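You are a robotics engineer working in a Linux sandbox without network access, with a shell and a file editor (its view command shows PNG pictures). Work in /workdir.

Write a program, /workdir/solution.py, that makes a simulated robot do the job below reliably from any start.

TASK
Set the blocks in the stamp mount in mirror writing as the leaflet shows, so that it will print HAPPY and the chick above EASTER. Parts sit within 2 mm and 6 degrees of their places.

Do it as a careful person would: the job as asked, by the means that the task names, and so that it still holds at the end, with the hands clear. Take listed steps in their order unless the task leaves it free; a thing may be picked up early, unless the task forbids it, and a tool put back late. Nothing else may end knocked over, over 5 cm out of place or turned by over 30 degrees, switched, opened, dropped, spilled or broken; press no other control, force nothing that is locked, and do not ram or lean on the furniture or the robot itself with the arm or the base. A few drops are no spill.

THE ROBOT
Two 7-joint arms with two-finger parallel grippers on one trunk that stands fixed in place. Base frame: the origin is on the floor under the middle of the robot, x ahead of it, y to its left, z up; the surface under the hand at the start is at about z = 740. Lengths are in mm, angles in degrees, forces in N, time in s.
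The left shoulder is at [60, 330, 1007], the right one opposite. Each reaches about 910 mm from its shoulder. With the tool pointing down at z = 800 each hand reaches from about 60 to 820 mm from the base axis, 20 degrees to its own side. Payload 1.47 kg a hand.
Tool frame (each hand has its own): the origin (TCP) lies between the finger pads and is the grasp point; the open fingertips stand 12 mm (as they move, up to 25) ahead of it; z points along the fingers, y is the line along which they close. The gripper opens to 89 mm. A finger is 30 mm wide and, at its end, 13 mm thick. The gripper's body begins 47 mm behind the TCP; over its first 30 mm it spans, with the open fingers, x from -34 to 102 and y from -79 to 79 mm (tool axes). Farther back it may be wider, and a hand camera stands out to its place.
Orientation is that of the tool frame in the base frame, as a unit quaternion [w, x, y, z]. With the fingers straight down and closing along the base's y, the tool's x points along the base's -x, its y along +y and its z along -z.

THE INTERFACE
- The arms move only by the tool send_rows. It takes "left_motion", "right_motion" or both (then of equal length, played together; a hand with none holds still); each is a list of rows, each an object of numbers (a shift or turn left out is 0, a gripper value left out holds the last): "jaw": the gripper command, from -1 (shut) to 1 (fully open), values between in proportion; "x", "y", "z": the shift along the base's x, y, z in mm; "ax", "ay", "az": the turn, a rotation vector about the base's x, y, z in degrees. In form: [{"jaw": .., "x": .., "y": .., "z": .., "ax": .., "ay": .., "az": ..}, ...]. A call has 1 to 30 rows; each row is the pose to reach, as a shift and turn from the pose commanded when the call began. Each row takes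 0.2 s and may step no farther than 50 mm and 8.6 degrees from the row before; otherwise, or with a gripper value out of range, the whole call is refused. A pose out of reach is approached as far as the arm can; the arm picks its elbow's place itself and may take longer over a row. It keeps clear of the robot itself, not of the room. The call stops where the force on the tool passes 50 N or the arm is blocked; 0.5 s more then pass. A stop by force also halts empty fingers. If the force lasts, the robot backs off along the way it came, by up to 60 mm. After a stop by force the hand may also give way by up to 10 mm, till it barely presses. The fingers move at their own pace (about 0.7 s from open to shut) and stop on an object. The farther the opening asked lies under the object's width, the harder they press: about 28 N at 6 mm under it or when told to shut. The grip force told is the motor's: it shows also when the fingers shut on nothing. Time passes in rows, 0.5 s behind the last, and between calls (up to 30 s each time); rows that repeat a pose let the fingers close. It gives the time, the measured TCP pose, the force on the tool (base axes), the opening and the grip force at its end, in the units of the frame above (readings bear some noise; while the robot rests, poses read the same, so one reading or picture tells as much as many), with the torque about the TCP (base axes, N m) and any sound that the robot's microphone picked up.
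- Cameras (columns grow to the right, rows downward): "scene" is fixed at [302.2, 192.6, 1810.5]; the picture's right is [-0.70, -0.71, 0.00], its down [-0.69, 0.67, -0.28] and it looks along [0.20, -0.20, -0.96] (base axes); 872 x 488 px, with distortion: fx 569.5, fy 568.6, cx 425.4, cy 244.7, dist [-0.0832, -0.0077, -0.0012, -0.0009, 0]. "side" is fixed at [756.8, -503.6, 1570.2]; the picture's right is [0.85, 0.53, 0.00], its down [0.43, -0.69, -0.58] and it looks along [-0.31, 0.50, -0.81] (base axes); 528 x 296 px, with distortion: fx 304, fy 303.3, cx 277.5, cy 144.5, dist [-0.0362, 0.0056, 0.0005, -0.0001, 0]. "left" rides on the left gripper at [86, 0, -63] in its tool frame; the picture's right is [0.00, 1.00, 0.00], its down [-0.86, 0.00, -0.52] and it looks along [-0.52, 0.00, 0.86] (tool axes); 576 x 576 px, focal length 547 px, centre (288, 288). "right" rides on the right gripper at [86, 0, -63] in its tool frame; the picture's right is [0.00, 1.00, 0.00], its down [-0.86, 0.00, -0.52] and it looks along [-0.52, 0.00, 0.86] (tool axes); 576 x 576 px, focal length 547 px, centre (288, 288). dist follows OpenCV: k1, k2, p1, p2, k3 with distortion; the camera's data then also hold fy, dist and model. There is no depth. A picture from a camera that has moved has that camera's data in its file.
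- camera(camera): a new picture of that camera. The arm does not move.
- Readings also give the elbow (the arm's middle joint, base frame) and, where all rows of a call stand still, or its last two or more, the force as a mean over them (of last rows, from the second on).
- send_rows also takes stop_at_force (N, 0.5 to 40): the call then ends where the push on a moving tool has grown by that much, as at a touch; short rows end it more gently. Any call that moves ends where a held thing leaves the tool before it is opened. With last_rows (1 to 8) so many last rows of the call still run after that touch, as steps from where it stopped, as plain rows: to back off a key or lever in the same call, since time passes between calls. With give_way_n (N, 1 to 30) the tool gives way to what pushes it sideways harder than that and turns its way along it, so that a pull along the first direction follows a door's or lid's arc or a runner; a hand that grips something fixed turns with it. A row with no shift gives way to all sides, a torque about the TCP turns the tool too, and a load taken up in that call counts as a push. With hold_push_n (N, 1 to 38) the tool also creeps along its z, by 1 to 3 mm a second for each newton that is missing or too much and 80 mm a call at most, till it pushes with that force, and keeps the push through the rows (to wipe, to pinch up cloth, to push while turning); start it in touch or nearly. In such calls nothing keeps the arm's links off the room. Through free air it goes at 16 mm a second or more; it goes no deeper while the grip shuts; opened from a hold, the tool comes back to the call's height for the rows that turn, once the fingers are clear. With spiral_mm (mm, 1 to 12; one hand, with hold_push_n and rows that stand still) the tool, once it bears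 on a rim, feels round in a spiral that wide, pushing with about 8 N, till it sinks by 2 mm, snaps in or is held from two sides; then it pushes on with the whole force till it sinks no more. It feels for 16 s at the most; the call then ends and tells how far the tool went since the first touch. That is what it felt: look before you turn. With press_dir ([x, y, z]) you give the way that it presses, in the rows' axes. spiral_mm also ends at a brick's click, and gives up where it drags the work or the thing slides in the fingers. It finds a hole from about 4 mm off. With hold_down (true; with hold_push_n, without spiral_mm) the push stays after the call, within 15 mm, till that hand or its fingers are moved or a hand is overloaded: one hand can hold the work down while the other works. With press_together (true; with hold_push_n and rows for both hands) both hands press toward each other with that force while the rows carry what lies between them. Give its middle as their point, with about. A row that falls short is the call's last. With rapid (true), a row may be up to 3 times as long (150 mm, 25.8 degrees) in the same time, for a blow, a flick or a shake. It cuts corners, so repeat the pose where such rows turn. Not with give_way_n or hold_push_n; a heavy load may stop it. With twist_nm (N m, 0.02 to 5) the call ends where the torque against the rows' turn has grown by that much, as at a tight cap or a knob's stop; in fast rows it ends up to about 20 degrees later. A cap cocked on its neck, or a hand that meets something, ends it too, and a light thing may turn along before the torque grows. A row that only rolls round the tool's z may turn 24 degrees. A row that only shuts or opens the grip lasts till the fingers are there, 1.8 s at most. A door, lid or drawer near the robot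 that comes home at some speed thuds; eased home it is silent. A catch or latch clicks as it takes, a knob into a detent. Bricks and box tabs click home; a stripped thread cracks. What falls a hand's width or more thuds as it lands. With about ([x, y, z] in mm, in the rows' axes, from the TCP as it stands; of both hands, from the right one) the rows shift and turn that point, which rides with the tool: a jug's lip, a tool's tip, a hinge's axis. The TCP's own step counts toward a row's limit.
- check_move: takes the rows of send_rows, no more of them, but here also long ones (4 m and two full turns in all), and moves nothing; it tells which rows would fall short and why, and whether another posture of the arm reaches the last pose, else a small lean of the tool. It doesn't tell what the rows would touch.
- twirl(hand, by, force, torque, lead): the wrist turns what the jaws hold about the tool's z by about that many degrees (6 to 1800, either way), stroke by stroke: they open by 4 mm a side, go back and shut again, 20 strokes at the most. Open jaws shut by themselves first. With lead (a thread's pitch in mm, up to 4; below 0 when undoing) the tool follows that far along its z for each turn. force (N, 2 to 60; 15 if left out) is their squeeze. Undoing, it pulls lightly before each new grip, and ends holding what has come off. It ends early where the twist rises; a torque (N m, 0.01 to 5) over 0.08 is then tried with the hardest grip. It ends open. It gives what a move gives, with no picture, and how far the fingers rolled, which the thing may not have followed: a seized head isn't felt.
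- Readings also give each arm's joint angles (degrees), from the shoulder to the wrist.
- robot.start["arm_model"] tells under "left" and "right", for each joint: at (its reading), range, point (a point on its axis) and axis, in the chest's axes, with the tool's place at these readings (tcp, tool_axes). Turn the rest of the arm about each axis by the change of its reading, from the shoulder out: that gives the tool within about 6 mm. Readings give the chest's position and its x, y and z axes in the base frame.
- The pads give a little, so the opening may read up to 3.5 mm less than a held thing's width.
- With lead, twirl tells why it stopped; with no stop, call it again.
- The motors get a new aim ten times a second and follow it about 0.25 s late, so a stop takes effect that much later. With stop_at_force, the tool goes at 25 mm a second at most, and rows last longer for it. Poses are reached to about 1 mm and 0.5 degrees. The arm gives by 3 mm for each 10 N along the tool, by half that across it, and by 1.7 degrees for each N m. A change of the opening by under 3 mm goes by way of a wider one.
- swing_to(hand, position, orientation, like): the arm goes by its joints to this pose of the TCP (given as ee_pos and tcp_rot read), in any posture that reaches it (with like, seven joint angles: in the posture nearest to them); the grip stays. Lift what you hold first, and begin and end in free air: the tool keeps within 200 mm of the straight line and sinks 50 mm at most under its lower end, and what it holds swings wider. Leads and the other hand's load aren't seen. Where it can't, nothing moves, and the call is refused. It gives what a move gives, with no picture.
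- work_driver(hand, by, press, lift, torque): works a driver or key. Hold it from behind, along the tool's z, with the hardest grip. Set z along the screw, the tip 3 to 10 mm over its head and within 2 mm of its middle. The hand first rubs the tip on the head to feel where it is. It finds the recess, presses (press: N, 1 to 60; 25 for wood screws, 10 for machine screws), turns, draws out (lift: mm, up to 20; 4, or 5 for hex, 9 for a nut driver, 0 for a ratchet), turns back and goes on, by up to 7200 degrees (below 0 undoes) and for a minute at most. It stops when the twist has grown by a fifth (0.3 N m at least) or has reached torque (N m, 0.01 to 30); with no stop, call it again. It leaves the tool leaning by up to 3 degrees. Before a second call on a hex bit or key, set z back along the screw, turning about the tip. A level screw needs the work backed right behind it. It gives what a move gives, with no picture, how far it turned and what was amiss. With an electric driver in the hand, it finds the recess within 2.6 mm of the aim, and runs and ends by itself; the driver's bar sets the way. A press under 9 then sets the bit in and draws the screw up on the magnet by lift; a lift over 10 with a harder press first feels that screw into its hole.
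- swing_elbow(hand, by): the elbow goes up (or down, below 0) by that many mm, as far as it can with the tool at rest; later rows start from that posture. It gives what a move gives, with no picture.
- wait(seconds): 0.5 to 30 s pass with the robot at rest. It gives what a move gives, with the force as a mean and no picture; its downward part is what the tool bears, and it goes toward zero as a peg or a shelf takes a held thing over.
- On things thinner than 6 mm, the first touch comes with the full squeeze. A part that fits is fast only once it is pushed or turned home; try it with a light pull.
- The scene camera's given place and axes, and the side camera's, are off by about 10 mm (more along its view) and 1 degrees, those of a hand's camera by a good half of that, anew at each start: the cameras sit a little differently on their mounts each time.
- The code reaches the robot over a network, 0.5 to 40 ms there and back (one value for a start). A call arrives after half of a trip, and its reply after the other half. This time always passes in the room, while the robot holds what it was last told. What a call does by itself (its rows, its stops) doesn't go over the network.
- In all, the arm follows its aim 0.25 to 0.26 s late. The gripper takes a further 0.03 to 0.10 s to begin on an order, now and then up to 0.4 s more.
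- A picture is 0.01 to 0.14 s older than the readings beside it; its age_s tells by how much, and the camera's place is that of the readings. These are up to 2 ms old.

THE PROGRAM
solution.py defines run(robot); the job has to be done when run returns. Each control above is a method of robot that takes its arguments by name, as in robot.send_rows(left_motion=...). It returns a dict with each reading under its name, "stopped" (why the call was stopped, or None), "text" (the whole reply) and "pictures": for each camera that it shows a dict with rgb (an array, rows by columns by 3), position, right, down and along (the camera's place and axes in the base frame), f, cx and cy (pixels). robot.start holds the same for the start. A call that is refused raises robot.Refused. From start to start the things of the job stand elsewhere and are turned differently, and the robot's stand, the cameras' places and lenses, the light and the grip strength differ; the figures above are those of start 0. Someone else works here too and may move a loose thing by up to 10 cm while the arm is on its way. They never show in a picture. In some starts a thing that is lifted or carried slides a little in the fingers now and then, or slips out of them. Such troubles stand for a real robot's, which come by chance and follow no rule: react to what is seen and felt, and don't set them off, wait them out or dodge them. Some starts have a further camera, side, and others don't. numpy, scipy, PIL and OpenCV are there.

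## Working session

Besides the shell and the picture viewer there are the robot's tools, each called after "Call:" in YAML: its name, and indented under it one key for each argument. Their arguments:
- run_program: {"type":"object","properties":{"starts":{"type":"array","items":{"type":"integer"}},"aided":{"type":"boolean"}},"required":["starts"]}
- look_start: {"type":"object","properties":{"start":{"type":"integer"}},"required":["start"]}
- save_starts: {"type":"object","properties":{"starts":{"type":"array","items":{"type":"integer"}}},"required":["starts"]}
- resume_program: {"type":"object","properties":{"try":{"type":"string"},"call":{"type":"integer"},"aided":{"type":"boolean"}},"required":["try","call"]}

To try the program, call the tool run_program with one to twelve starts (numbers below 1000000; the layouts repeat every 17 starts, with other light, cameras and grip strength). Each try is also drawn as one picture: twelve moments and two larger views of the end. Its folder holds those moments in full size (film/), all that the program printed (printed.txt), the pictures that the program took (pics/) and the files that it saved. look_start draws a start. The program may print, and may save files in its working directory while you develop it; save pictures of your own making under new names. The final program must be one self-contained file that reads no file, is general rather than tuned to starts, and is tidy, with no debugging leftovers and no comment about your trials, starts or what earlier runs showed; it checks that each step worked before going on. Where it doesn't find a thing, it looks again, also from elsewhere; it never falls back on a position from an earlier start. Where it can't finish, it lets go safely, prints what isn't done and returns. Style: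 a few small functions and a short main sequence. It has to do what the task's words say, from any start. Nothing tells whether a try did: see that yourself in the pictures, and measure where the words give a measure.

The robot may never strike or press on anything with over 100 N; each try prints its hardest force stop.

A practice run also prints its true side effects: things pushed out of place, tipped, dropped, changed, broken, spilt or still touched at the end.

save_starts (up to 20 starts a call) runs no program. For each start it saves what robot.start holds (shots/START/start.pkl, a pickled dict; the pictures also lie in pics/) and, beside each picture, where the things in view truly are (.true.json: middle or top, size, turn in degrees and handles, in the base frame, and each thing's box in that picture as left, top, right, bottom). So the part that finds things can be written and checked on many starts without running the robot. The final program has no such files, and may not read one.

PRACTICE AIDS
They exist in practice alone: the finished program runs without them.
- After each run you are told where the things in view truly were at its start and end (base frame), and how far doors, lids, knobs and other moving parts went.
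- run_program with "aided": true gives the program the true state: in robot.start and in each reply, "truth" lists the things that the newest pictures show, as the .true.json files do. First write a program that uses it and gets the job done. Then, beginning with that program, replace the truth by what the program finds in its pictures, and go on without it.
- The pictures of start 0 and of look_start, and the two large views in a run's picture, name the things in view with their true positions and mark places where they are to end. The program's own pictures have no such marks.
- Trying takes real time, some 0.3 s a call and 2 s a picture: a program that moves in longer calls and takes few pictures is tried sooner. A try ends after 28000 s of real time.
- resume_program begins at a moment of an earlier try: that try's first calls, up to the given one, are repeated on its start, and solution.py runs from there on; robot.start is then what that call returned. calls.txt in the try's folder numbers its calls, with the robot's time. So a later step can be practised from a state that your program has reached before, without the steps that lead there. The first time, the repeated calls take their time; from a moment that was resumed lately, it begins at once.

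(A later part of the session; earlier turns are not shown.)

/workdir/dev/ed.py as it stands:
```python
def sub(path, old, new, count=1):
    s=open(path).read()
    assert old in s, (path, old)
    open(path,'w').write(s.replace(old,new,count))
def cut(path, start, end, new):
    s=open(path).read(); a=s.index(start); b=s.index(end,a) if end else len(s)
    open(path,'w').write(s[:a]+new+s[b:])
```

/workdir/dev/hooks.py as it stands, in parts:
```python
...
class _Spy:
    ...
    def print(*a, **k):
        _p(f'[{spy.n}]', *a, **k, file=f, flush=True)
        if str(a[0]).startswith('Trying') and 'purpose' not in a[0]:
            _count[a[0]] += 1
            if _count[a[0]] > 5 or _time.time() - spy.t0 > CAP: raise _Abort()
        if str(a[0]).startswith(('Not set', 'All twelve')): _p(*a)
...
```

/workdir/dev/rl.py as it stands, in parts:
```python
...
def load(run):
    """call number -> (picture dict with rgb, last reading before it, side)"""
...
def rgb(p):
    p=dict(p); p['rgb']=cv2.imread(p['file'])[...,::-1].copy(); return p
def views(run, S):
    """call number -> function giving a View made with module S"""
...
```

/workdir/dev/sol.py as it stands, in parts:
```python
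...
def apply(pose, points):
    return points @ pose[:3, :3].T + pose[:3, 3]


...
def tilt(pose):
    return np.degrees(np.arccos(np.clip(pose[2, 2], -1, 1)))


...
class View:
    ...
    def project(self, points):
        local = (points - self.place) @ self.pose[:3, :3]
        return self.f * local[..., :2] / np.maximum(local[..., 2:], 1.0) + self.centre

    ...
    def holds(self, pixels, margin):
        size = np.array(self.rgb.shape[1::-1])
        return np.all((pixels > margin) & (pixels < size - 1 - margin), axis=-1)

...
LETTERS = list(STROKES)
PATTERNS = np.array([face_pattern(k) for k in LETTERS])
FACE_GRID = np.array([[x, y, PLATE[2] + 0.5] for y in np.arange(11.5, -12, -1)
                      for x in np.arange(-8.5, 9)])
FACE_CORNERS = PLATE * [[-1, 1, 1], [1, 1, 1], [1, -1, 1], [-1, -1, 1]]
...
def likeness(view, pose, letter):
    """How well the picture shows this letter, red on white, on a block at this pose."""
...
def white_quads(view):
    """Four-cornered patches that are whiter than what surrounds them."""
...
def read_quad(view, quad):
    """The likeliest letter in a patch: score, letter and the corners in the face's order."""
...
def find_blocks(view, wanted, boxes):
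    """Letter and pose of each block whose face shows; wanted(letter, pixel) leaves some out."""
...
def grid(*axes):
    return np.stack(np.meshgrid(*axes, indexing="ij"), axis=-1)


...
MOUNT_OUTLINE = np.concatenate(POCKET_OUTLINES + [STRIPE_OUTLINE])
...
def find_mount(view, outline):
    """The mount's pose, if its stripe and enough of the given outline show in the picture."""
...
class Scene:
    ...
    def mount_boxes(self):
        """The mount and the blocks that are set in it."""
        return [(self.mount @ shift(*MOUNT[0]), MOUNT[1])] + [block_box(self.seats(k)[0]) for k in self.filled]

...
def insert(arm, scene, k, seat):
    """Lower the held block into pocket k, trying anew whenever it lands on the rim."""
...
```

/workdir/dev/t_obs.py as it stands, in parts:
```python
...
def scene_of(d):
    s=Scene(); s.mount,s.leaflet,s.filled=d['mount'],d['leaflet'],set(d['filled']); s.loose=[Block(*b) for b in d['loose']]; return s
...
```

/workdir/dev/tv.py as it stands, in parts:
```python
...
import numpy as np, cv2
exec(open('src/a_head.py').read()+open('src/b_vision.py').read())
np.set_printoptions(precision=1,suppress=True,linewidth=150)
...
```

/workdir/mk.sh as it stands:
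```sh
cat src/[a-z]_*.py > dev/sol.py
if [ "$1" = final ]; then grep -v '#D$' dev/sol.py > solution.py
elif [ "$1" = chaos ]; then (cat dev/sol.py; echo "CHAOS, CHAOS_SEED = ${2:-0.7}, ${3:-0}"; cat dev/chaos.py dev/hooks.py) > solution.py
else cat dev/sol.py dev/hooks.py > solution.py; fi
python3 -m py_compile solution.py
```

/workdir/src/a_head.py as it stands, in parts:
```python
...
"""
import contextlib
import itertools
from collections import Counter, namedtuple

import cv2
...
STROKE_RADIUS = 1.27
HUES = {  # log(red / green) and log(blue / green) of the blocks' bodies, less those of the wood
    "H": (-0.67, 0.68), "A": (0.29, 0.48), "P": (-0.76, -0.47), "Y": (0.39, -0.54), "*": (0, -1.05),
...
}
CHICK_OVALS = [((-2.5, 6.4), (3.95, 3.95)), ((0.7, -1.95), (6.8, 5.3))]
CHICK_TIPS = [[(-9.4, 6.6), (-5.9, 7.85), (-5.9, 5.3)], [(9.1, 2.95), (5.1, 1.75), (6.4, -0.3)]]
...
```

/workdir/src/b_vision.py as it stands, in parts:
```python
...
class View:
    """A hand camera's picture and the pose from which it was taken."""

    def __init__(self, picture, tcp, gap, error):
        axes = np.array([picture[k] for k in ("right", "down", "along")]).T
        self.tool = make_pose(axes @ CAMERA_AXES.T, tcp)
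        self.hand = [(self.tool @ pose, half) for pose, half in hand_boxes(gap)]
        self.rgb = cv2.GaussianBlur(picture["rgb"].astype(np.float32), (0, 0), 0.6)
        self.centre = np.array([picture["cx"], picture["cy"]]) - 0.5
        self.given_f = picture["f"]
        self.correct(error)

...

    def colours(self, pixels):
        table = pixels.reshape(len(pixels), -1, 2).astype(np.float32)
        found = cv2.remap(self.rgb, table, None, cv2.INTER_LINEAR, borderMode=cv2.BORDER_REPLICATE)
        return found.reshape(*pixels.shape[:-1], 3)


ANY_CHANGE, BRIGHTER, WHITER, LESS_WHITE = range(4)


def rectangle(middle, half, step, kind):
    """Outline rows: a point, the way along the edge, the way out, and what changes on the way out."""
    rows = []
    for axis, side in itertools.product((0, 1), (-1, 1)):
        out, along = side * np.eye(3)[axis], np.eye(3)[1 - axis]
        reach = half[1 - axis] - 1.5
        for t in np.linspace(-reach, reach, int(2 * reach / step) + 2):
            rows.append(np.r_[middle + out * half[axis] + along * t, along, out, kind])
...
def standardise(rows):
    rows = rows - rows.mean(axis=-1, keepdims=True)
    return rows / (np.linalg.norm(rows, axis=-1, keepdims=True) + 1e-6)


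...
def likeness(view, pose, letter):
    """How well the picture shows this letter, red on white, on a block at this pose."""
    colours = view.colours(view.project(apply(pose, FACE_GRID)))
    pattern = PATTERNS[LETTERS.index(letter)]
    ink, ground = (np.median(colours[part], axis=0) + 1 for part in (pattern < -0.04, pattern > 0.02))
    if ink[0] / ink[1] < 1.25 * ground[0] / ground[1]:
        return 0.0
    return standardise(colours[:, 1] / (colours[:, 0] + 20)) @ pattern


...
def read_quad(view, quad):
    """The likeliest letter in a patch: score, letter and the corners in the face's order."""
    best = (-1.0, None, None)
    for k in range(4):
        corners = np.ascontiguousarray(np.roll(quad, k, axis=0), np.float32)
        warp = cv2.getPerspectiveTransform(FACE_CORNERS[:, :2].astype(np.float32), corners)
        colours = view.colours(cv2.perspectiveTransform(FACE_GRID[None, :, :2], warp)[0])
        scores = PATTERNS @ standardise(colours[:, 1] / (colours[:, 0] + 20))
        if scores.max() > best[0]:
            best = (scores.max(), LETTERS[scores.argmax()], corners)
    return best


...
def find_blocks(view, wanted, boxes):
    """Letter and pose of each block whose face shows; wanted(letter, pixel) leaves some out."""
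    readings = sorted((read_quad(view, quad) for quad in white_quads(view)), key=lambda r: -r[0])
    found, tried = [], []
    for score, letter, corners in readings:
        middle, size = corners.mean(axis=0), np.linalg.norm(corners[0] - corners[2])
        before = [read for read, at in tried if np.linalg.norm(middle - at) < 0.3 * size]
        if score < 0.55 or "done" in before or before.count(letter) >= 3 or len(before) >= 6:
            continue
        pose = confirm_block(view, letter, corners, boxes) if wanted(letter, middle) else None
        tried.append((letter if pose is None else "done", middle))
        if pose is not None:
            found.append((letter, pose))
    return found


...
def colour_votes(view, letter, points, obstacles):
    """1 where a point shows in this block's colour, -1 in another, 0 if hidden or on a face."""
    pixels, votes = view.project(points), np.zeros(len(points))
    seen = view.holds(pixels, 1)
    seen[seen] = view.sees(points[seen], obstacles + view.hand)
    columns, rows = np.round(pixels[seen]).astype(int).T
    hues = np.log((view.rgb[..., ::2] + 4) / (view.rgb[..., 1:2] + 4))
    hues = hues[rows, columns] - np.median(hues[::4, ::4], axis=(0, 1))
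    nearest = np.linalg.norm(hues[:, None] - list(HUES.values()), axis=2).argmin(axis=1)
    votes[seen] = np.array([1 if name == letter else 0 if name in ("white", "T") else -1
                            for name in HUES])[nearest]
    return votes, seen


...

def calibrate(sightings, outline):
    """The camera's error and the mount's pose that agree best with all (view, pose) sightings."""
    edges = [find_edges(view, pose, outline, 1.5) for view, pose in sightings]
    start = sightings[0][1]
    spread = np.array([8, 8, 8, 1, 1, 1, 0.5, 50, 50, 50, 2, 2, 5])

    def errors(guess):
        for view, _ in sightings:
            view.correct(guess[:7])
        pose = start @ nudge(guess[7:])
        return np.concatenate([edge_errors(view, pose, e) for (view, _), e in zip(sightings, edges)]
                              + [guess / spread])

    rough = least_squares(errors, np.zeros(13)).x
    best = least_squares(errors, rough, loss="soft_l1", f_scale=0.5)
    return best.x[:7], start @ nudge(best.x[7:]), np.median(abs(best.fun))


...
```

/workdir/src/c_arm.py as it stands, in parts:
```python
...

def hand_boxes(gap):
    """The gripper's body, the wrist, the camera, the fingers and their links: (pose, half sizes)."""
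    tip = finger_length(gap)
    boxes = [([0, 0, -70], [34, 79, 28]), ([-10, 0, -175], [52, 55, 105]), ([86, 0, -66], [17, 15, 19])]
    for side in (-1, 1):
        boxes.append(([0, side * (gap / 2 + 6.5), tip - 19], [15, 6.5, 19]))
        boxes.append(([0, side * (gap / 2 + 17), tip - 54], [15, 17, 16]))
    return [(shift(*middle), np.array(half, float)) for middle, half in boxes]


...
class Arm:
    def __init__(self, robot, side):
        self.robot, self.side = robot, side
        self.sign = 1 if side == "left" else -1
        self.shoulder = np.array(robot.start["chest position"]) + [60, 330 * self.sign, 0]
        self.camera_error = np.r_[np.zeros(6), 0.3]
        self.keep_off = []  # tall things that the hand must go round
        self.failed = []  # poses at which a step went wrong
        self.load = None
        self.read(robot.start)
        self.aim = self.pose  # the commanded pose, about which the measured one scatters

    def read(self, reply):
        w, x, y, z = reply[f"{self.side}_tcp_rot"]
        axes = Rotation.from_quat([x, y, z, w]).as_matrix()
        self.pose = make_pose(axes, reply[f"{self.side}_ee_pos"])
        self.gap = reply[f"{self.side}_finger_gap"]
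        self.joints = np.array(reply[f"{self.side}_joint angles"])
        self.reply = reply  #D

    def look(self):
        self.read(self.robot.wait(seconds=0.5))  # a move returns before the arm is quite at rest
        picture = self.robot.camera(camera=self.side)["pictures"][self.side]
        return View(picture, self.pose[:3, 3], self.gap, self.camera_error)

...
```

```bash
cd /workdir && cat src/f_job.py; cat dev/hooks.py dev/chaos.py dev/ed.py dev/judge.py dev/rl.py dev/t_obs.py
```

```text
# ---------------------------------------------------------------- looking

CALIBRATION_VIEWS = [  # the point looked at, in the mount's frame; swing, reach and lean
    (0, 0, 40, 360, 0), (0, 80, 60, 330, 0), (35, 0, 90, 260, 22), (-35, 0, 90, 280, -15),
    (0, 0, 150, 230, 0), (0, -60, 180, 240, 0), (0, 0, 215, 230, 0)]

ROUND_VIEWS = [(90, 0), (180, 0), (270, 0), (325, -20), (225, -20), (135, -20), (75, -20), (25, -20)]


def use(arm, arms):
    """The arm, once the other one is out of its way and its own shoulder is not wound up."""
    for other in arms:
        if other is not arm or (abs(arm.joints[2]) > 75 and arm.load is None):
            other.park()
    return arm


def nearest_arm(arms, point):
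    return use(min(arms, key=lambda arm: np.linalg.norm(arm.shoulder - point)), arms)


def look_at(arm, point, swing, reach, lean=0.0):
    """A picture of a point; swing takes the camera from the shoulder's side towards the other arm."""
    pose = shift(*point)
    for _ in range(4):
        axes = tool_down(arm.bearing(pose[:3, 3]) + arm.sign * swing, lean)
        camera = axes @ make_pose(CAMERA_AXES, CAMERA_AT)
        pose = arm.within_reach(shift(*point - camera[:3, 3] - reach * camera[:3, 2]) @ axes)
    arm.travel(pose, TABLE_Z + 130, gap=89)
    return arm.look()


def search_mount(arm, outline):
    for y, x in itertools.product((0, 150, -130, 320), (480, 340, 600)):
        mount = find_mount(look_at(arm, np.array([x, y * arm.sign, TABLE_Z]), 35, 480), outline)
        if mount is not None:
            return mount
    raise Trouble("the mount is nowhere to be seen")


def calibrate_camera(arm, scene):
    """Look at the mount from all round; this gives the camera's true place and the mount's."""
    views = [look_at(arm, apply(scene.mount, np.array([x, y, 0.0])), swing, reach, lean)
             for x, y, swing, reach, lean in CALIBRATION_VIEWS]
    sightings = [(view, find_mount(view, MOUNT_OUTLINE)) for view in views]
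    sightings = [(view, pose) for view, pose in sightings if pose is not None]
    if len(sightings) < 3:
        raise Trouble("the mount is not seen well enough")
    error, mount, _ = calibrate(sightings, MOUNT_OUTLINE)
    for view in views:
        view.correct(error)
    fits = [fit_pose(view, mount, lambda *_: MOUNT_OUTLINE, (8, 4, 2, 1.5), [3, 3, 3, 0.3, 0.3, 1])
            for view in views]
    error, mount, misfit = calibrate([(v, fit[0]) for v, fit in zip(views, fits) if fit[1] > 0.6], MOUNT_OUTLINE)
    print("calibrated", arm.side, error, mount[:3, 3], turn_between(np.eye(4), mount), round(misfit, 2), len(sightings), np.array([f[1] for f in fits]))  #D
    if misfit > 1.0:
        raise Trouble("the views of the mount disagree")
    arm.camera_error, scene.mount = error, mount


def survey(arms, scene):
    """Find the mount, the leaflet and the blocks."""
    views = []
    for arm in arms:
        arm.park()
    scene.mount = search_mount(arms[0], MOUNT_OUTLINE)
    for arm in arms:
        calibrate_camera(use(arm, arms), scene)
        views += [look_at(arm, apply(scene.mount, np.array([0, y * arm.sign, BOARD_LEVEL])), 30, 440)
                  for y in (100, 320)]
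    box = leaflet_box(np.concatenate([paper_foot(view, scene.mount) for view in views]))
    if box is not None:
        scene.leaflet = (scene.mount @ box[0], box[1])
        for arm in arms:
            arm.keep_off = [scene.leaflet]
    for view in views:
        scene.observe(view)
    print("leaflet", scene.leaflet and scene.leaflet[0][:3, 3], "missing", scene.missing())  #D


def search_at(arms, scene, point, swing, reach, lean=0.0):
    """Note the blocks round a point; gives the picture in a list, empty if the arm cannot get there."""
    try:
        view = look_at(nearest_arm(arms, point), point, swing, reach, lean)
    except Trouble as trouble:
        print("   search failed", trouble)  #D
        return []
    scene.observe(view)
    print("   search", point, swing, scene.missing())  #D
    return [view]


def look_round(arms, scene, place):
    """Look at a place from all sides, unless all blocks are found standing before that."""
    point, views = np.array([*place[:2], scene.level(BOARD_LEVEL + 30)]), []
    for swing, lean in ROUND_VIEWS:
        if not scene.missing() and not scene.toppled(point):
            return
        views += search_at(arms, scene, point, swing, 260, lean)
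    toppled = scene.toppled(point)
    for block in toppled:
        scene.lose(block)
    for letter in scene.missing() if len(views) > 2 else []:
        scene.observe_by_colour(views, letter, point)
    for block in toppled:
        print("   by face", block.letter, block.pose[:3, 3], round(tilt(block.pose)))  #D
        if block.letter in scene.missing():
            scene.note(block)


def search_blocks(arms, scene):
    """Look round the place where a block went missing, then over the table, till all are known."""
    views = []
    if scene.lost_at is not None:
        look_round(arms, scene, scene.lost_at)
    for side, swing, y, x in itertools.product((-1, 1), (40, 220), (110, 330), (70, -90)):
        if not scene.missing():
            return
        views += search_at(arms, scene, apply(scene.mount, np.array([x, side * y, BOARD_LEVEL])), swing, 380)
    for letter in scene.missing() if views else []:
        middle = apply(scene.mount, BOARD[0])
        look_round(arms, scene, scene.colour_spot(views, letter, middle, BOARD[1][:2] + 60))


def check_mount(arms, scene):
    """Look the finished stamp over; a pocket stays filled only if its block is seen in it again."""
    scene.loose += [Block(TEXT[k], scene.seats(k)[0], CLOSE) for k in scene.filled]
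    expected, scene.filled = scene.filled, set()
    for swing, y in itertools.product((90, 270, 30), (-40, 40)):
        if expected <= scene.filled:
            break
        point = apply(scene.mount, np.array([0, y, 15.0]))
        view = look_at(nearest_arm(arms, scene.mount[:3, 3]), point, swing, 220)
        scene.move_mount(scene.fit_mount(view))
        scene.observe(view)
    print("   check", sorted(scene.filled))  #D


# ---------------------------------------------------------------- handling a block

def carry_height(scene):
    """The TCP's height at which a held block passes over all other blocks."""
    return max([scene.level(74)] + [block.pose[2, 3] + 72 for block in scene.loose])


def look_again(arm, scene, block):
    """The block as a close picture shows it; one that hides its face must have been seen from near."""
    view = arm.look()
    same = [b for b in scene.observe(view) if b.letter == block.letter]
    if block in scene.loose and block.reach < CLOSE and not faces(view, block.pose, 35):
        return block
    found = min(same, key=lambda b: distance(b.pose, block.pose), default=None)
    if found is not block:
        scene.lose(block)
    if found is None:
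        arm.failed.append(arm.pose)
        raise Trouble(f"{block.letter} is not where it was")
    return found


def approach(arms, scene, block, k):
    """Hover over a block till a close look bears out the plan for it; gives both."""
    plan = None
    for _ in range(6):
        looked, plan = plan, plan_grasp(arms, scene, block, k)
        if plan.arm is None:
            raise Trouble(f"there is no room to take hold of {block.letter}")
        hover = plan.arm.within_reach(block.pose @ plan.grasp.tool @ shift(z=-66))
        if looked and plan.arm.is_at(hover, 20):
            return block, plan
        use(plan.arm, arms).travel(hover, carry_height(scene), gap=70)
        block = look_again(plan.arm, scene, block)
    raise Trouble(f"there is no steady view of {block.letter}")


def pick(arm, scene, block, grasp):
    """Take hold of a block and lift it."""
    pose = block.pose @ grasp.tool
    arm.move(pose @ shift(z=-24), gap=grasp.opening)
    scene.lose(block)
    if arm.feel(pose) > 4:
        arm.failed.append(pose)
        raise Trouble(f"the fingers met something on the way to {block.letter}")
    arm.open_to(grasp.width - 8)
    print("   grip", arm.gap, arm.pose[:3, 3] - pose[:3, 3])  #D
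    if not -4 < arm.gap - grasp.width < 5:
        arm.failed.append(pose)
        raise Trouble(f"{block.letter} is not between the fingers")
    hold = inverse(arm.pose) @ block.pose
    hold[1, 3] = 0
    arm.load = Load(block.letter, grasp, hold)
    arm.rise(max(carry_height(scene), arm.pose[2, 3] + 30))


def let_go(arm, scene, play):
    """Open the fingers a little and draw them back from the block."""
    width, arm.load = arm.load.grasp.width, None
    arm.open_to(width + 2 * play)
    arm.move(arm.aim @ shift(z=-22))
    arm.rise(carry_height(scene))


def line_up(arm, scene, place):
    """From a new picture, the tool's pose that has the held block just over its pocket."""
    view = arm.look()
    hold, support = fit_held_block(view, arm.load.letter, arm.load.hold)
    print("   hold", hold[:3, 3], "slid", (hold - arm.load.hold)[:3, 3], turn_between(arm.load.hold, hold), round(support, 2), round(likeness(view, view.tool @ hold, arm.load.letter), 2))  #D
    if support < 0.55 or likeness(view, view.tool @ hold, arm.load.letter) < 0.6:
        raise Trouble(f"{arm.load.letter} is not held as it should be")
    arm.load = arm.load._replace(hold=hold)
    mount = scene.fit_mount(view, [block_box(view.tool @ hold)])
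    if mount is None:
        raise Trouble("the mount is not where it was")
    if distance(mount @ place, scene.mount @ place) > 1.5:
        scene.move_mount(mount)
    seated = mount @ place @ inverse(hold)
    if tilt(seated) < 168 or clearance(seated, hand_boxes(arm.gap), scene.obstacles()) < -1:
        raise Trouble(f"{arm.load.letter} has slid too far in the fingers")
    return shift(z=POCKET[2] + 2) @ seated


def insert(arm, scene, k, seat):
    """Lower the held block into pocket k, trying anew whenever it lands on the rim."""
    place = inverse(scene.mount) @ seat
    above = seat @ inverse(arm.load.hold)
    arm.travel(shift(z=carry_height(scene) - above[2, 3]) @ above, carry_height(scene))
    over = line_up(arm, scene, place)
    if arm.feel(over) > 4:
        raise Trouble(f"something lies on pocket {k + 1}")
    for _ in range(3):
        over = line_up(arm, scene, place)
        arm.move(over)
        before = (arm.pose - over)[:3, 3]  #D
        arm.feel(shift(z=-POCKET[2] - 5) @ over, force=6)
        print("   insert", before, (arm.pose - over)[:3, 3], "tool", (inverse(over) @ arm.pose)[:2, 3])  #D
        if over[2, 3] - arm.pose[2, 3] < POCKET[2]:
            arm.send([arm.aim] * 4, hold_push_n=8, spiral_mm=3)
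            print("   spiral", (arm.pose - over)[:3, 3], "tool", (inverse(over) @ arm.pose)[:2, 3], arm.reply["stopped"])  #D
        if over[2, 3] - arm.pose[2, 3] > 8:
            break
        arm.move(shift(z=over[2, 3] - arm.aim[2, 3] + 1) @ arm.aim)
    else:
        raise Trouble(f"{arm.load.letter} does not go into its pocket")
    scene.note(Block(arm.load.letter, seat, CLOSE))
    let_go(arm, scene, 3.5)
    view = arm.look()
    scene.move_mount(scene.fit_mount(view))
    scene.observe(view)


def set_down(arms, arm, scene, k):
    """Put the held block on a free part of the board."""
    letter, grasp, hold = arm.load
    spot = free_spot(arms, arm, scene, k)
    target = spot @ grasp.release @ inverse(hold)
    print("   set down", spot[:3, 3], heading(spot[:3, 0]), tilt(grasp.rest), tilt(target))  #D
    arm.travel(shift(z=30) @ target, carry_height(scene))
    arm.feel(shift(z=-6) @ target, force=3)
    scene.note(Block(letter, spot @ grasp.rest, CLOSE))
    let_go(arm, scene, 5)


# ---------------------------------------------------------------- the job

def next_block(arms, scene, k):
    """The block to handle for pocket k, and the pocket it is meant for (None: it is in the way)."""
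    blocks = ([b for b in scene.loose if scene.lies_on_mount(b.pose)]
              or [b for b in scene.loose if b.letter == TEXT[k]])
    if not blocks:
        raise Trouble(f"no block {TEXT[k]} has been found")
    choices = [(b, k if b.letter == TEXT[k] else None) for b in blocks]
    cost, choice = min(((plan_grasp(arms, scene, *c).cost, c) for c in choices), key=lambda c: c[0])
    if cost == np.inf:
        for other in sorted(scene.loose, key=lambda b: distance(b.pose, choice[0].pose))[1:]:
            if distance(other.pose, choice[0].pose) < 70 and plan_grasp(arms, scene, other, None).arm:
                return other, None
    return choice


def advance(arms, scene, k):
    """Handle one block on the way to filling pocket k."""
    block, k = next_block(arms, scene, k)
    block, plan = approach(arms, scene, block, k)
    print(block.letter, k, plan.arm.side, block.pose[:3, 3], round(heading(block.pose[:3, 0])), round(tilt(block.pose)), "cost", round(plan.cost, 1), round(plan.grasp.cost, 1), "direct", plan.seat is not None, plan.arm.joints)  #D
    pick(plan.arm, scene, block, plan.grasp)
    try:
        if plan.seat is None:
            set_down(arms, plan.arm, scene, k)
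        else:
            insert(plan.arm, scene, k, plan.seat)
    finally:
        scene.lost_at = plan.arm.pose[:3, 3]


def back_off(arms, scene):
    """After trouble: get the hands clear and empty."""
    for arm in arms:
        if arm.load is None and arm.pose[2, 3] < carry_height(scene) - 10:
            arm.open_to(max(arm.gap + 4, 32))
        arm.rise(carry_height(scene))
        if arm.load:
            set_down(arms, arm, scene, None)


def fill_mount(robot, arms, scene):
    tries = Counter()
    while tries["troubles"] < TROUBLES:
        todo = [k for k in range(len(TEXT)) if k not in scene.filled and tries[k] < TRIES]
        try:
            back_off(arms, scene)
            if scene.missing() and tries["vain searches"] < 3:
                search_blocks(arms, scene)
                tries["vain searches"] += bool(scene.missing())
            elif todo:
                tries[todo[0]] += 1
                advance(arms, scene, todo[0])
                if todo[0] in scene.filled:
                    for arm in arms:
                        arm.failed = []
            else:
                before = set(scene.filled)
                check_mount(arms, scene)
                if scene.filled >= before:
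                    return
        except (Trouble, robot.Refused) as trouble:
            print(f"Trying again, as {trouble}.")
            tries["troubles"] += 1


def run(robot):
    arms, scene = [Arm(robot, "right"), Arm(robot, "left")], Scene()
    survey(arms, scene)
    fill_mount(robot, arms, scene)
    for arm in arms:
        arm.park()
    left = [f"{TEXT[k]} (pocket {k + 1})" for k in range(len(TEXT)) if k not in scene.filled]
    print("Not set: " + ", ".join(left) if left else "All twelve blocks are set.")


# ---- development hooks
import pickle as _pickle, time as _time
np.set_printoptions(precision=2, suppress=True, linewidth=200)
_run = run
CAP = globals().get("CAP", 900)
class _Abort(BaseException): pass
class _Spy:
    def __init__(s, robot):
        s._r, s.log, s.n = robot, [], 0
        s.t0 = _time.time()
        s.start, s.Refused = robot.start, robot.Refused
    def __getattr__(s, name):
        def call(**kw):
            if _time.time() - s.t0 > CAP: raise _Abort()
            rep = getattr(s._r, name)(**kw)
            s.n += 1
            keep = dict(rep)
            if 'pictures' in keep:
                keep['pictures'] = {c: {a: b for a, b in p.items() if a != 'rgb'} for c, p in rep['pictures'].items()}
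            s.log.append((s.n, name, kw, keep))
            return rep
        return call
_states, _count = [], Counter()
_obc = Scene.observe_by_colour
def _obc2(self, views, letter, point):
    import copy
    _states.append((_spy.n, copy.deepcopy(self), letter, point, len(views)))
    return _obc(self, views, letter, point)
Scene.observe_by_colour = _obc2
def run(robot):
    global print, _spy
    import builtins; _spy = spy = _Spy(robot); _p = builtins.print
    f = open('debug.txt', 'w')
    def print(*a, **k):
        _p(f'[{spy.n}]', *a, **k, file=f, flush=True)
        if str(a[0]).startswith('Trying') and 'purpose' not in a[0]:
            _count[a[0]] += 1
            if _count[a[0]] > 5 or _time.time() - spy.t0 > CAP: raise _Abort()
        if str(a[0]).startswith(('Not set', 'All twelve')): _p(*a)
    t0 = _time.process_time()
    try:
        _run(spy)
    except _Abort:
        _p('ABORTED'); _p('ABORTED', file=f)
    finally:
        _p('cpu', round(_time.process_time() - t0), 'real', round(_time.time() - spy.t0), file=f); f.close()
        _pickle.dump(spy.log, open('log.pkl', 'wb'))
        _pickle.dump([(n, dict(mount=s.mount, leaflet=s.leaflet, filled=s.filled, loose=[(b.letter, b.pose, b.reach) for b in s.loose]), l, p, c) for n, s, l, p, c in _states], open('states.pkl', 'wb'))


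# ---- chaos: let blocks fall over the mount on purpose (aided practice only)
TRIES, TROUBLES = 14, 200
_insert = insert
_rng, _dropped = None, Counter()
def insert(arm, scene, k, seat):
    global _rng
    if _rng is None:
        _rng = np.random.default_rng(int(abs(arm.robot.start['left_ee_pos'][0]) * 10) + CHAOS_SEED)
    if _dropped[k] < 1 and _rng.random() < CHAOS:
        _dropped[k] += 1
        above = seat @ inverse(arm.load.hold)
        goal = shift(z=carry_height(scene) - above[2, 3]) @ above
        path = [arm.within_reach(p) for p in arm.path_to(goal, 30)]
        near = [i for i, p in enumerate(path) if np.all(abs(apply(inverse(scene.mount), p[:3, 3])[:2]) < [80, 115])]
        i = int(_rng.choice(near))
        width, letter, arm.load = arm.load.grasp.width, arm.load.letter, None
        path = path[:i + 1]
        if len(path) > 20:
            arm.follow(path[:-10]); path = path[-10:]
        steps = [np.r_[p[:3, 3] - arm.aim[:3, 3], turn_between(arm.aim, p)] for p in path + [path[-1]] * 2]
        rows = [dict(zip(("x", "y", "z", "ax", "ay", "az"), map(float, s))) for s in steps]
        rows[max(len(path) - 2, 0)]["jaw"] = (width + 8) / 44.5 - 1
        arm.read(arm.robot.send_rows(**{arm.side + "_motion": rows})); arm.aim = path[-1]
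        arm.robot.wait(seconds=1.0)
        truth = arm.robot.camera(camera="scene").get("truth")
        things = truth["things"] if isinstance(truth, dict) else truth
        near = sorted((t for t in things if "block" in t["name"] and (t["tilt"] or t["centre"][2] != 789)), key=lambda t: np.linalg.norm(np.array(t["centre"][:2]) - arm.pose[:2, 3]))
        print("CHAOS", letter, arm.pose[:3, 3], near and (near[0]["centre"], near[0]["yaw"], near[0]["tilt"]))
        raise Trouble(f"{letter} was dropped on purpose")
    return _insert(arm, scene, k, seat)
def sub(path, old, new, count=1):
    s=open(path).read()
    assert old in s, (path, old)
    open(path,'w').write(s.replace(old,new,count))
def cut(path, start, end, new):
    s=open(path).read(); a=s.index(start); b=s.index(end,a) if end else len(s)
    open(path,'w').write(s[:a]+new+s[b:])
import sys,re
for d in sys.argv[1:]:
    t=open(d+'/debug.txt').read()
    n=lambda s: len(re.findall(s,t))
    print(d,'inserts',n('   insert'),'spirals',n('   spiral'),'setdowns',n('set down'),'searches',n('   search'),re.findall(r'cpu.*|ABORTED',t))
    shown=0
    for l in t.split('\n'):
        if shown>45: break
        if ('Trying' in l and 'on purpose' not in l) or 'Not set' in l or 'Error' in l or 'CHAOS' in l or '   by ' in l or 'failed' in l or 'push' in l[:20]: print('    ',l[:150].replace('Trying again, as ','! ')); shown+=1
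import pickle, glob, os, cv2, numpy as np
def load(run):
    """call number -> (picture dict with rgb, last reading before it, side)"""
    L=pickle.load(open(f'{run}/log.pkl','rb'))
    files=sorted((f for f in glob.glob(f'{run}/pics/*.png') if not os.path.basename(f).startswith('000_')), key=lambda f:int(os.path.basename(f).split('_')[0]))
    cams=[e for e in L if e[1]=='camera']
    files=files[len(files)-len(cams):]
    out={}; last=None; i=0
    for n,name,k,r in L:
        if name=='camera':
            p=dict(r['pictures'][k['camera']]); p['file']=files[i]; i+=1
            out[n]=(p,last,k['camera'])
        elif 'left_ee_pos' in r: last=r
    return L,out
def rgb(p):
    p=dict(p); p['rgb']=cv2.imread(p['file'])[...,::-1].copy(); return p
def views(run, S):
    """call number -> function giving a View made with module S"""
    import re
    L,P=load(run)
    f=run+'/debug.txt' if os.path.exists(run+'/debug.txt') else run+'/printed.txt'
    err={s:np.array([float(x) for x in e.split()]) for s,e in re.findall(r'calibrated (\w+) \[([^\]]*)\]',open(f).read())}
    def get(n):
        p,last,side=P[n]
        return S.View(rgb(p),np.array(last[f'{side}_ee_pos']),last[f'{side}_finger_gap'],err[side])
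    return L,P,get
import sys; sys.path.insert(0,'dev'); import rl, numpy as np, sol, time, pickle
from sol import *
np.set_printoptions(precision=2, suppress=True, linewidth=200)
def scene_of(d):
    s=Scene(); s.mount,s.leaflet,s.filled=d['mount'],d['leaflet'],set(d['filled']); s.loose=[Block(*b) for b in d['loose']]; return s
if __name__=='__main__':
    L,P,get=rl.views('runs/011_start2',sol)
    s=Scene(); s.mount=shift(450.9,-74.8,785.84); 
    sol.VERBOSE=True
    print([(b.letter,b.pose[:3,3]) for b in s.observe(get(104))], s.filled)
    print(find_blocks(get(104),lambda *a:True,s.mount_boxes())[-1][1][:3,3])
    sol.VERBOSE=False
    L,P,get=rl.views('runs/011_start3',sol)
    st=pickle.load(open('runs/011_start3/states.pkl','rb'))[0]
    s=scene_of(st[1]); s.filled={0,1}; s.loose=[b for b in s.loose if not s.lies_on_mount(b.pose)]
    views=[get(n) for n in range(156,178,3)]
    for v in views:
        t=time.time(); r=s.observe(v); print([(b.letter,b.pose[:3,3].round().tolist(),round(tilt(b.pose))) for b in r], s.filled, s.missing(), round(time.time()-t,1))
    t=time.time(); s.observe_by_colour(views,'P',st[3]); print(time.time()-t)
    for v in views:
        s.filled=set(); s.observe_pockets(v); print(s.filled)
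```

```bash
cd /workdir && sh mk.sh && cat > dev/t_fT.py <<'E'
import sys; sys.path.insert(0,'dev'); import rl, numpy as np, sol, time, pickle, cv2
from sol import *
from t_obs import scene_of
L,P,get=rl.views('runs/011_start3',sol)
st=pickle.load(open('runs/011_start3/states.pkl','rb'))[0]
s=scene_of(st[1]); s.filled={0,1}
ims=[]
for n in (168,177):
    v=get(n); im=v.rgb.clip(0,255).astype(np.uint8)[...,::-1].copy()
    for l,p in find_blocks(v,lambda *a:True,s.mount_boxes()):
        colours = v.colours(v.project(apply(p, FACE_GRID)))
        pattern = PATTERNS[LETTERS.index(l)]
        ink, ground = (np.median(colours[part], axis=0) + 1 for part in (pattern < -0.04, pattern > 0.02))
        print(n,l,p[:3,3],round(tilt(p)),ink,ground,likeness(v,p,l))
        cv2.polylines(im,[v.project(apply(p,FACE_CORNERS)).round().astype(np.int32)],True,(0,255,0),1)
    ims.append(im)
cv2.imwrite('v/fT.png',np.hstack(ims))
E
python3 dev/t_fT.py
```

```text
168 H [425.84   7.43 787.71] 2 [144.89  70.56  66.37] [228.1  210.7  202.37] 0.9559850369816518
168 Y [262.88  62.1  762.92] 0 [167.68 117.61 113.3 ] [217.62 201.01 191.9 ] 0.8382570563719535
168 A [433.71  38.68 792.34] 0 [140.94  67.1   62.81] [222.27 205.77 195.54] 0.9380122960072852
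177 * [916.67   9.51 771.11] 90 [134.41  51.91  45.67] [170.15 148.34 130.58] 0.9462072970632448
177 H [428.29   6.43 786.85] 2 [124.61  49.53  45.41] [190.36 170.57 161.77] 0.978188214850157
177 A [428.38  33.3  786.91] 0 [117.2   43.04  38.96] [170.06 154.39 143.97] 0.9807936089473658
```

View /workdir/v/fT.png

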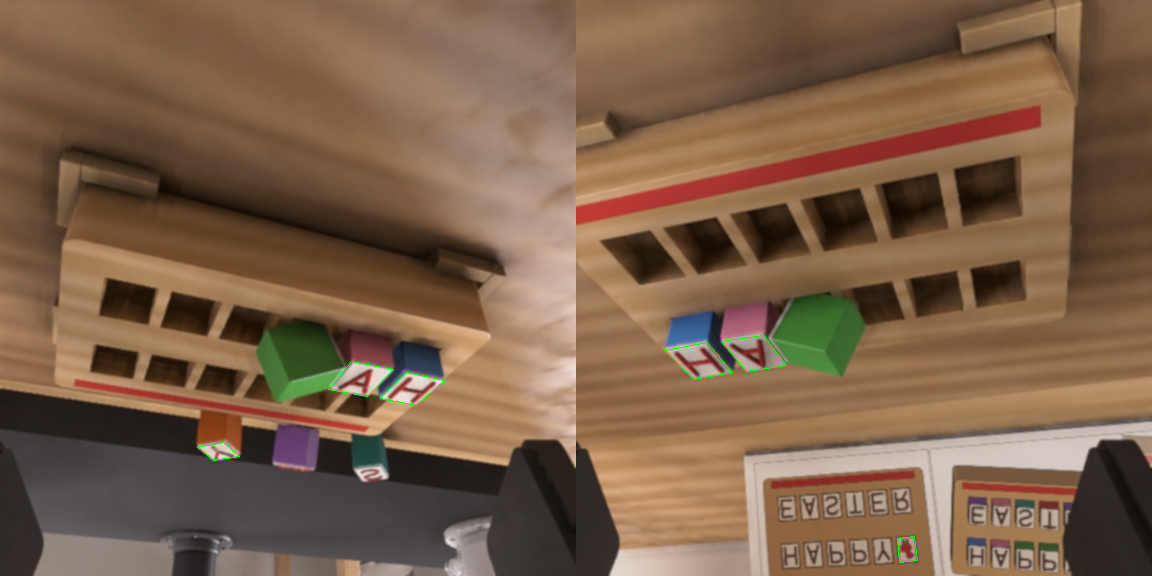

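```bash
cd /workdir && python3 dev/t_obs.py 2>&1 | tail -40; python3 - <<'E'
import pickle, numpy as np
np.set_printoptions(precision=1, suppress=True)
st=pickle.load(open('/workdir/runs/011_start3/states.pkl','rb'))[0]
print([(b[0],b[1][:3,3],round(b[2])) for b in st[1]['loose']], st[1]['filled'])
E
```

```text
      fit T 0.6 [476.28 -81.11 788.35] 0 False
[('Y', array([ 542.19, -103.37,  762.84]))] {0}
      fit Y 1.05 [ 542.5  -102.8   762.19] 0 True
      fit H 1.08 [ 476.61 -142.36  788.13] 0 True
      fit * 0.14 [619.16  62.01 239.36] 0 False
      fit T 0.53 [ 476.5  -104.15  787.57] 0 False
      fit T 0.5 [ 476.48 -104.11  787.52] 0 False
      fit T 0.52 [ 476.5  -104.03  787.45] 0 False
      fit T 0.6 [476.28 -81.13 788.36] 0 False
      fit T 0.6 [476.28 -81.11 788.35] 0 False
[ 476.61 -142.36  788.13]
[] {0, 1} ['A', 'P'] 0.7
[('Y', [263.0, 63.0, 763.0], 0)] {0, 1} ['A', 'P'] 1.1
[] {0, 1} ['A', 'P'] 2.4
[] {0, 1} ['A', 'P'] 1.5
[('Y', [263.0, 62.0, 763.0], 0), ('T', [394.0, -5.0, 771.0], 25)] {0, 1} ['A', 'P'] 2.2
[] {0, 1} ['A', 'P'] 2.4
[] {0, 1} ['A', 'P'] 2.3
[('T', [455.0, -1.0, 772.0], 27)] {0, 1} ['A', 'P'] 2.2
   by colour P [426.    69.3  796.79] [425.57  64.08 796.81] 0.75 [0.78 1.11 0.   0.  ] [65, 25, 115, 155]
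7.38016414642334
      seated H 0.94 [-0.45  0.49 -0.  ] 0.1 0.98
      seated A 0.99 [-0.14 -0.11 -0.01] 0.5 0.99
{0, 1}
      seated H 0.98 [-0.54  0.82 -0.  ] 0.1 0.98
      seated A 0.9 [-0.3   0.24  0.  ] 0.6 0.98
{0, 1}
      seated H 0.97 [-1.01 -0.05 -0.  ] 0.4 0.96
      seated A 0.78 [-0.87 -0.64 -0.  ] 0.3 0.94
{0, 1}
set()
set()
      seated H 0.91 [-0.44  0.87  0.01] 0.3 0.98
      seated A 0.85 [-0.25  0.17  0.01] 0.3 0.98
{0, 1}
      seated H 0.94 [-0.29  0.3   0.01] 0.2 0.98
      seated A 0.96 [ 0.07 -0.26 -0.  ] 0.5 0.98
{0, 1}
      seated A 0.74 [ 0.15 -0.53  0.01] 0.5 0.98
{1}
[('E', array([250. ,  -0.4, 758.2]), 381), ('P', array([ 454.3, -206.3,  762.8]), 457), ('E', array([ 379.2, -226.2,  762.8]), 413), ('*', array([361.3, 397.5, 762.8]), 405), ('R', array([242.1, 352.1, 762.8]), 362), ('T', array([473.5, 410.6, 762.8]), 466), ('S', array([260.2, -57.3, 762.8]), 416), ('Y', array([262.6,  62. , 762.8]), 406), ('A', array([447.6,  46. , 800.8]), 238)] {0, 1}
```

```bash
cd /workdir && ls runs shots && cat > dev/t_white.py <<'E'
import sys; sys.path.insert(0,'dev'); import rl, numpy as np, sol, time, pickle, cv2, glob
from sol import *
np.set_printoptions(precision=2, suppress=True, linewidth=200)
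for run in sys.argv[1:]:
    try: L,P,get=rl.views(run,sol)
    except Exception as e: print(run,e); continue
    ns=sorted(P); meds={'left':[], 'right':[]}; W=[]
    for n in ns[:60:2]:
        try: v=get(n)
        except KeyError: continue
        h=np.log((v.rgb[::4,::4,2]+4)/(v.rgb[::4,::4,0]+4)); m=np.median(h); meds[P[n][2]].append(m)
        for q in white_quads(v):
            sc,l,c=read_quad(v,q)
            if sc<0.85: continue
            warp = cv2.getPerspectiveTransform(FACE_CORNERS[:, :2].astype(np.float32), c)
            col = v.colours(cv2.perspectiveTransform(FACE_GRID[None, :, :2], warp)[0])
            pattern = PATTERNS[LETTERS.index(l)]
            ink, g = (np.median(col[part], axis=0) + 1 for part in (pattern < -0.04, pattern > 0.02))
            W.append((np.log(g[2]/g[0]), np.log(ink[0]/ink[1])-np.log(g[0]/g[1]), P[n][2]=='left'))
    W=np.array(W)
    for s in meds:
        w=W[W[:,2]==(s=='left')]
        if len(w) and meds[s]: print(run,s,'wood',np.percentile(meds[s],[0,25,50,75,100]),'white',np.percentile(w[:,0],[0,2,10,50,100]),'ink',np.percentile(w[:,1],[0,2,10,50]))
E
python3 dev/t_white.py runs/00[6-9]* runs/01*
```

```text
runs:
002_start0
003_start0
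004_start0
005_start0
006_start0
007_start0
008_start1
008_start2
008_start3
008_start4
008_start5
008_start6
009_start2
009_start3
010_start2
011_start2
011_start3

shots:
0
1
10
11
12
13
14
15
16
2
3
4
5
6
7
8
9
runs/006_start0 [Errno 2] No such file or directory: 'runs/006_start0/log.pkl'
runs/007_start0 left wood [-0.51 -0.49 -0.48 -0.47 -0.41] white [-0.13 -0.09 -0.08 -0.06 -0.03] ink [0.28 0.39 0.5  0.95]
runs/007_start0 right wood [-0.5  -0.49 -0.48 -0.47 -0.43] white [-0.18 -0.16 -0.13 -0.07 -0.01] ink [0.12 0.13 0.16 0.83]
runs/008_start1 left wood [-0.57 -0.53 -0.51 -0.49 -0.47] white [-0.17 -0.16 -0.12 -0.1  -0.06] ink [0.11 0.14 0.52 1.  ]
runs/008_start1 right wood [-0.49 -0.48 -0.48 -0.44 -0.42] white [-0.17 -0.16 -0.12 -0.07 -0.02] ink [0.05 0.09 0.11 0.97]
runs/008_start2 left wood [-0.71 -0.69 -0.67 -0.64 -0.6 ] white [-0.28 -0.26 -0.24 -0.21 -0.15] ink [0.26 0.28 0.33 0.42]
runs/008_start2 right wood [-0.63 -0.63 -0.63 -0.6  -0.54] white [-0.22 -0.21 -0.19 -0.16 -0.09] ink [0.06 0.09 0.1  0.91]
runs/008_start3 left wood [-0.6  -0.57 -0.54 -0.53 -0.5 ] white [-0.28 -0.27 -0.25 -0.15 -0.06] ink [0.08 0.08 0.1  0.65]
runs/008_start3 right wood [-0.59 -0.59 -0.58 -0.57 -0.55] white [-0.29 -0.27 -0.26 -0.22 -0.  ] ink [0.17 0.2  0.23 0.29]
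runs/008_start4 left wood [-0.79 -0.76 -0.75 -0.72 -0.68] white [-0.44 -0.43 -0.4  -0.31 -0.26] ink [0.12 0.13 0.16 0.98]
runs/008_start4 right wood [-0.61 -0.57 -0.54 -0.52 -0.5 ] white [-0.31 -0.27 -0.26 -0.15 -0.1 ] ink [0.11 0.14 0.17 0.96]
runs/008_start5 left wood [-0.68 -0.66 -0.65 -0.61 -0.59] white [-0.3  -0.28 -0.26 -0.22 -0.04] ink [0.16 0.19 0.22 0.96]
runs/008_start5 right wood [-0.58 -0.57 -0.57 -0.54 -0.52] white [-0.25 -0.21 -0.19 -0.15 -0.04] ink [0.1  0.12 0.15 1.05]
runs/008_start6 left wood [-0.54 -0.5  -0.27 -0.26 -0.25] white [-0.18 -0.16 -0.14 -0.09 -0.  ] ink [0.09 0.12 0.14 1.03]
runs/008_start6 right wood [-0.58 -0.54 -0.53 -0.52 -0.48] white [-0.27 -0.2  -0.18 -0.1  -0.03] ink [0.08 0.09 0.1  0.55]Traceback (most recent call last):
  File "/workdir/dev/t_white.py", line 22, in <module>
    w=W[W[:,2]==(s=='left')]
        ~^^^^^
IndexError: too many indices for array: array is 1-dimensional, but 2 were indexed
```

```bash
cd /workdir && cat > dev/t_wood.py <<'E'
import sys; sys.path.insert(0,'dev'); import rl, numpy as np, sol, time, pickle, cv2, glob, re
from sol import *
np.set_printoptions(precision=2, suppress=True, linewidth=200)
def hue(c): return np.log((c[..., ::2] + 4) / (c[..., 1:2] + 4))
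for run in sys.argv[1:]:
    L,P,get=rl.views(run,sol)
    ns=sorted(P); R={'left':[], 'right':[]}; W={'left':[], 'right':[]}
    for n in ns[:24]:
        v=get(n); side=P[n][2]
        m=find_mount(v,MOUNT_OUTLINE)
        if m is not None:
            pts=grid(np.array([-6,0,6.]),np.arange(-85,86,5.),[0.]).reshape(-1,3)
            px=v.project(apply(m,pts)); px=px[v.holds(px,3)]
            R[side].append(np.r_[np.median(hue(v.colours(px)),axis=0), np.median(hue(v.rgb[::4,::4]),axis=(0,1))])
        for l,p in find_blocks(v,lambda *a:True,[]):
            if p[0,3]>650: continue
            col = v.colours(v.project(apply(p, FACE_GRID))); pattern = PATTERNS[LETTERS.index(l)]
            W[side].append(hue(np.median(col[pattern>0.02],axis=0)))
    for s in R:
        r=np.array(R[s]); w=np.array(W[s])
        if len(r) and len(w): print(run,s,'mount',np.median(r[:,:2],axis=0),r[:,:2].std(axis=0),'pic-mount',np.median(r[:,2:]-r[:,:2],axis=0),'white-mount',np.median(w,axis=0)-np.median(r[:,:2],axis=0),w.std(axis=0), len(w))
E
time python3 dev/t_wood.py runs/007* runs/008*
```

```text
runs/007_start0 left mount [ 0.17 -0.24] [0.01 0.04] pic-mount [ 0.03 -0.02] white-mount [-0.14  0.21] [0.02 0.01] 40
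runs/007_start0 right mount [ 0.2  -0.26] [0.01 0.03] pic-mount [ 0.03 -0.01] white-mount [-0.16  0.25] [0.02 0.01] 32
runs/008_start1 left mount [ 0.19 -0.31] [0.01 0.02] pic-mount [ 0.03 -0.01] white-mount [-0.14  0.26] [0.02 0.01] 36
runs/008_start1 right mount [ 0.18 -0.27] [0.01 0.03] pic-mount [ 0.02 -0.01] white-mount [-0.14  0.25] [0.02 0.01] 42
runs/008_start2 left mount [ 0.26 -0.36] [0.02 0.06] pic-mount [ 0.04 -0.01] white-mount [-0.15  0.26] [0.02 0.02] 28
runs/008_start2 right mount [ 0.23 -0.38] [0.02 0.05] pic-mount [0.02 0.  ] white-mount [-0.17  0.29] [0.01 0.02] 42
runs/008_start3 left mount [ 0.23 -0.3 ] [0.01 0.03] pic-mount [ 0.04 -0.01] white-mount [-0.14  0.24] [0.02 0.01] 24
runs/008_start3 right mount [ 0.23 -0.31] [0.02 0.03] pic-mount [ 0.04 -0.  ] white-mount [-0.16  0.27] [0.04 0.02] 17Traceback (most recent call last):
  File "/workdir/dev/t_wood.py", line 14, in <module>
    R[side].append(np.r_[np.median(hue(v.colours(px)),axis=0), np.median(hue(v.rgb[::4,::4]),axis=(0,1))])
                                       ~~~~~~~~~^^^^
  File "/workdir/dev/sol.py", line 173, in colours
    table = pixels.reshape(len(pixels), -1, 2).astype(np.float32)
            ~~~~~~~~~~~~~~^^^^^^^^^^^^^^^^^^^^
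ValueError: cannot reshape array of size 0 into shape (0,newaxis,2)

real	6m6.914s
user	5m37.561s
sys	0m2.622s
```

```bash
cd /workdir && cp -r src src_v3 && cat > dev/e1.py <<'E'
import sys; sys.path.insert(0,'dev')
from ed import *
A,B,C,D,E,F=['src/'+n for n in ('a_head.py','b_vision.py','c_arm.py','d_scene.py','e_plan.py','f_job.py')]
cut(A,'HUES = {','CHICK_OVALS','''HUES = {  # log(red / green) and log(blue / green) of the blocks' bodies, less those of the mount
    "H": (-0.64, 0.67), "A": (0.32, 0.47), "P": (-0.73, -0.48), "Y": (0.42, -0.55), "*": (0.03, -1.06),
    "E": (0.22, 0.86), "S": (-1.01, 0.24), "T": (0.95, 0.11), "R": (0.26, -0.12),
    "wood": (0.03, -0.01), "white": (-0.15, 0.25),
}
''')
sub(A,'import contextlib\nimport itertools\n','import contextlib\nimport functools\nimport itertools\n')
sub(B,'def __init__(self, picture, tcp, gap, error):','def __init__(self, picture, tcp, gap, error, cast):')
sub(B,'''        self.given_f = picture["f"]
''','''        self.given_f, self.cast = picture["f"], cast
''')
cut(B,'    def colours(self, pixels):','ANY_CHANGE, BRIGHTER','''    def colours(self, pixels):
        if not len(pixels):
            return np.zeros((*pixels.shape[:-1], 3))
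        table = pixels.reshape(len(pixels), -1, 2).astype(np.float32)
        found = cv2.remap(self.rgb, table, None, cv2.INTER_LINEAR, borderMode=cv2.BORDER_REPLICATE)
        return found.reshape(*pixels.shape[:-1], 3)

    def hues(self, colours):
        return np.log((colours[..., ::2] + 4) / (colours[..., 1:2] + 4)) - self.cast

    def has_white(self, colours):
        """Whether a good part of these colours is much less yellow than wood."""
        return np.mean(self.hues(colours) @ [-1, 1] > 0.2) > 0.2


''')
sub(B,'''    if ink[0] / ink[1] < 1.25 * ground[0] / ground[1]:
''','''    if ink[0] / ink[1] < 1.25 * ground[0] / ground[1] or not view.has_white(colours):
''')
sub(B,'''        scores = PATTERNS @ standardise(colours[:, 1] / (colours[:, 0] + 20))
''','''        if not view.has_white(colours):
            break
        scores = PATTERNS @ standardise(colours[:, 1] / (colours[:, 0] + 20))
''')
sub(B,'''    readings = sorted((read_quad(view, quad) for quad in white_quads(view)), key=lambda r: -r[0])
    found, tried = [], []
    for score, letter, corners in readings:
''','''    readings = [read_quad(view, quad) for quad in white_quads(view)]
    found, tried = [], []
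    for _, letter, corners in sorted((r for r in readings if r[0] > 0.55), key=lambda r: -r[0]):
''')
sub(B,'if score < 0.55 or "done" in before','if "done" in before')
sub(B,'''    columns, rows = np.round(pixels[seen]).astype(int).T
    hues = np.log((view.rgb[..., ::2] + 4) / (view.rgb[..., 1:2] + 4))
    hues = hues[rows, columns] - np.median(hues[::4, ::4], axis=(0, 1))
''','''    columns, rows = np.round(pixels[seen]).astype(int).T
    hues = view.hues(view.rgb[rows, columns])
''')
sub(B,'''def calibrate(sightings, outline):''','''def colour_cast(views, mount):
    """The hue in which a camera shows the mount's wood."""
    points = apply(mount, grid([-6.0, 0, 6], np.arange(-85.0, 86, 5), [0]).reshape(-1, 3))
    pixels = [view.project(points) for view in views]
    return np.median(np.concatenate([view.hues(view.colours(at[view.holds(at, 3)])) + view.cast
                                     for view, at in zip(views, pixels)]), axis=0)


def calibrate(sightings, outline):''')
sub(C,'def hand_boxes(gap):','@functools.lru_cache\ndef hand_boxes(gap):')
sub(C,'''        self.camera_error = np.r_[np.zeros(6), 0.3]
''','''        self.camera_error, self.colour_cast = np.r_[np.zeros(6), 0.3], np.zeros(2)
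''')
sub(C,'self.gap, self.camera_error)','self.gap, self.camera_error, self.colour_cast)')
sub(F,'''    arm.camera_error, scene.mount = error, mount
''','''    arm.camera_error, arm.colour_cast = error, colour_cast(views, mount)
    scene.mount = scene.site = mount
    print("cast", arm.side, arm.colour_cast)  #D
''')
sub('dev/rl.py','''    def get(n):
        p,last,side=P[n]
        return S.View(rgb(p),np.array(last[f'{side}_ee_pos']),last[f'{side}_finger_gap'],err[side])
''','''    cast={s:np.array([float(x) for x in e.split()]) for s,e in re.findall(r'cast (\\w+) \\[([^\\]]*)\\]',open(f).read())}
    def get(n):
        p,last,side=P[n]
        return S.View(rgb(p),np.array(last[f'{side}_ee_pos']),last[f'{side}_finger_gap'],err[side],cast.get(side,np.array([0.23,-0.31])))
''')
E
python3 dev/e1.py && sh mk.sh && python3 dev/t_obs.py 2>&1 | grep -v seated | tail -22
```

```text
[('Y', array([ 542.19, -103.37,  762.84]))] {0}
      fit Y 1.05 [ 542.5  -102.8   762.19] 0 True
      fit H 1.08 [ 476.61 -142.36  788.13] 0 True
[ 476.61 -142.36  788.13]
[] {0, 1} ['A', 'P'] 0.6
[('Y', [263.0, 63.0, 763.0], 0)] {0, 1} ['A', 'P'] 0.7
[] {0, 1} ['A', 'P'] 1.5
[] {0, 1} ['A', 'P'] 0.9
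[('Y', [263.0, 62.0, 763.0], 0), ('T', [394.0, -5.0, 771.0], 25)] {0, 1} ['A', 'P'] 1.2
[] {0, 1} ['A', 'P'] 1.6
[] {0, 1} ['A', 'P'] 1.2
[('T', [455.0, -1.0, 772.0], 27)] {0, 1} ['A', 'P'] 0.9
   by colour P [426.    69.3  796.79] [425.85  64.44 797.17] 0.75 [0.   0.78 0.93 0.  ] [154, 64, 26, 116]
9.07309365272522
{0, 1}
{0, 1}
{0, 1}
set()
set()
{0, 1}
{0, 1}
{1}
```

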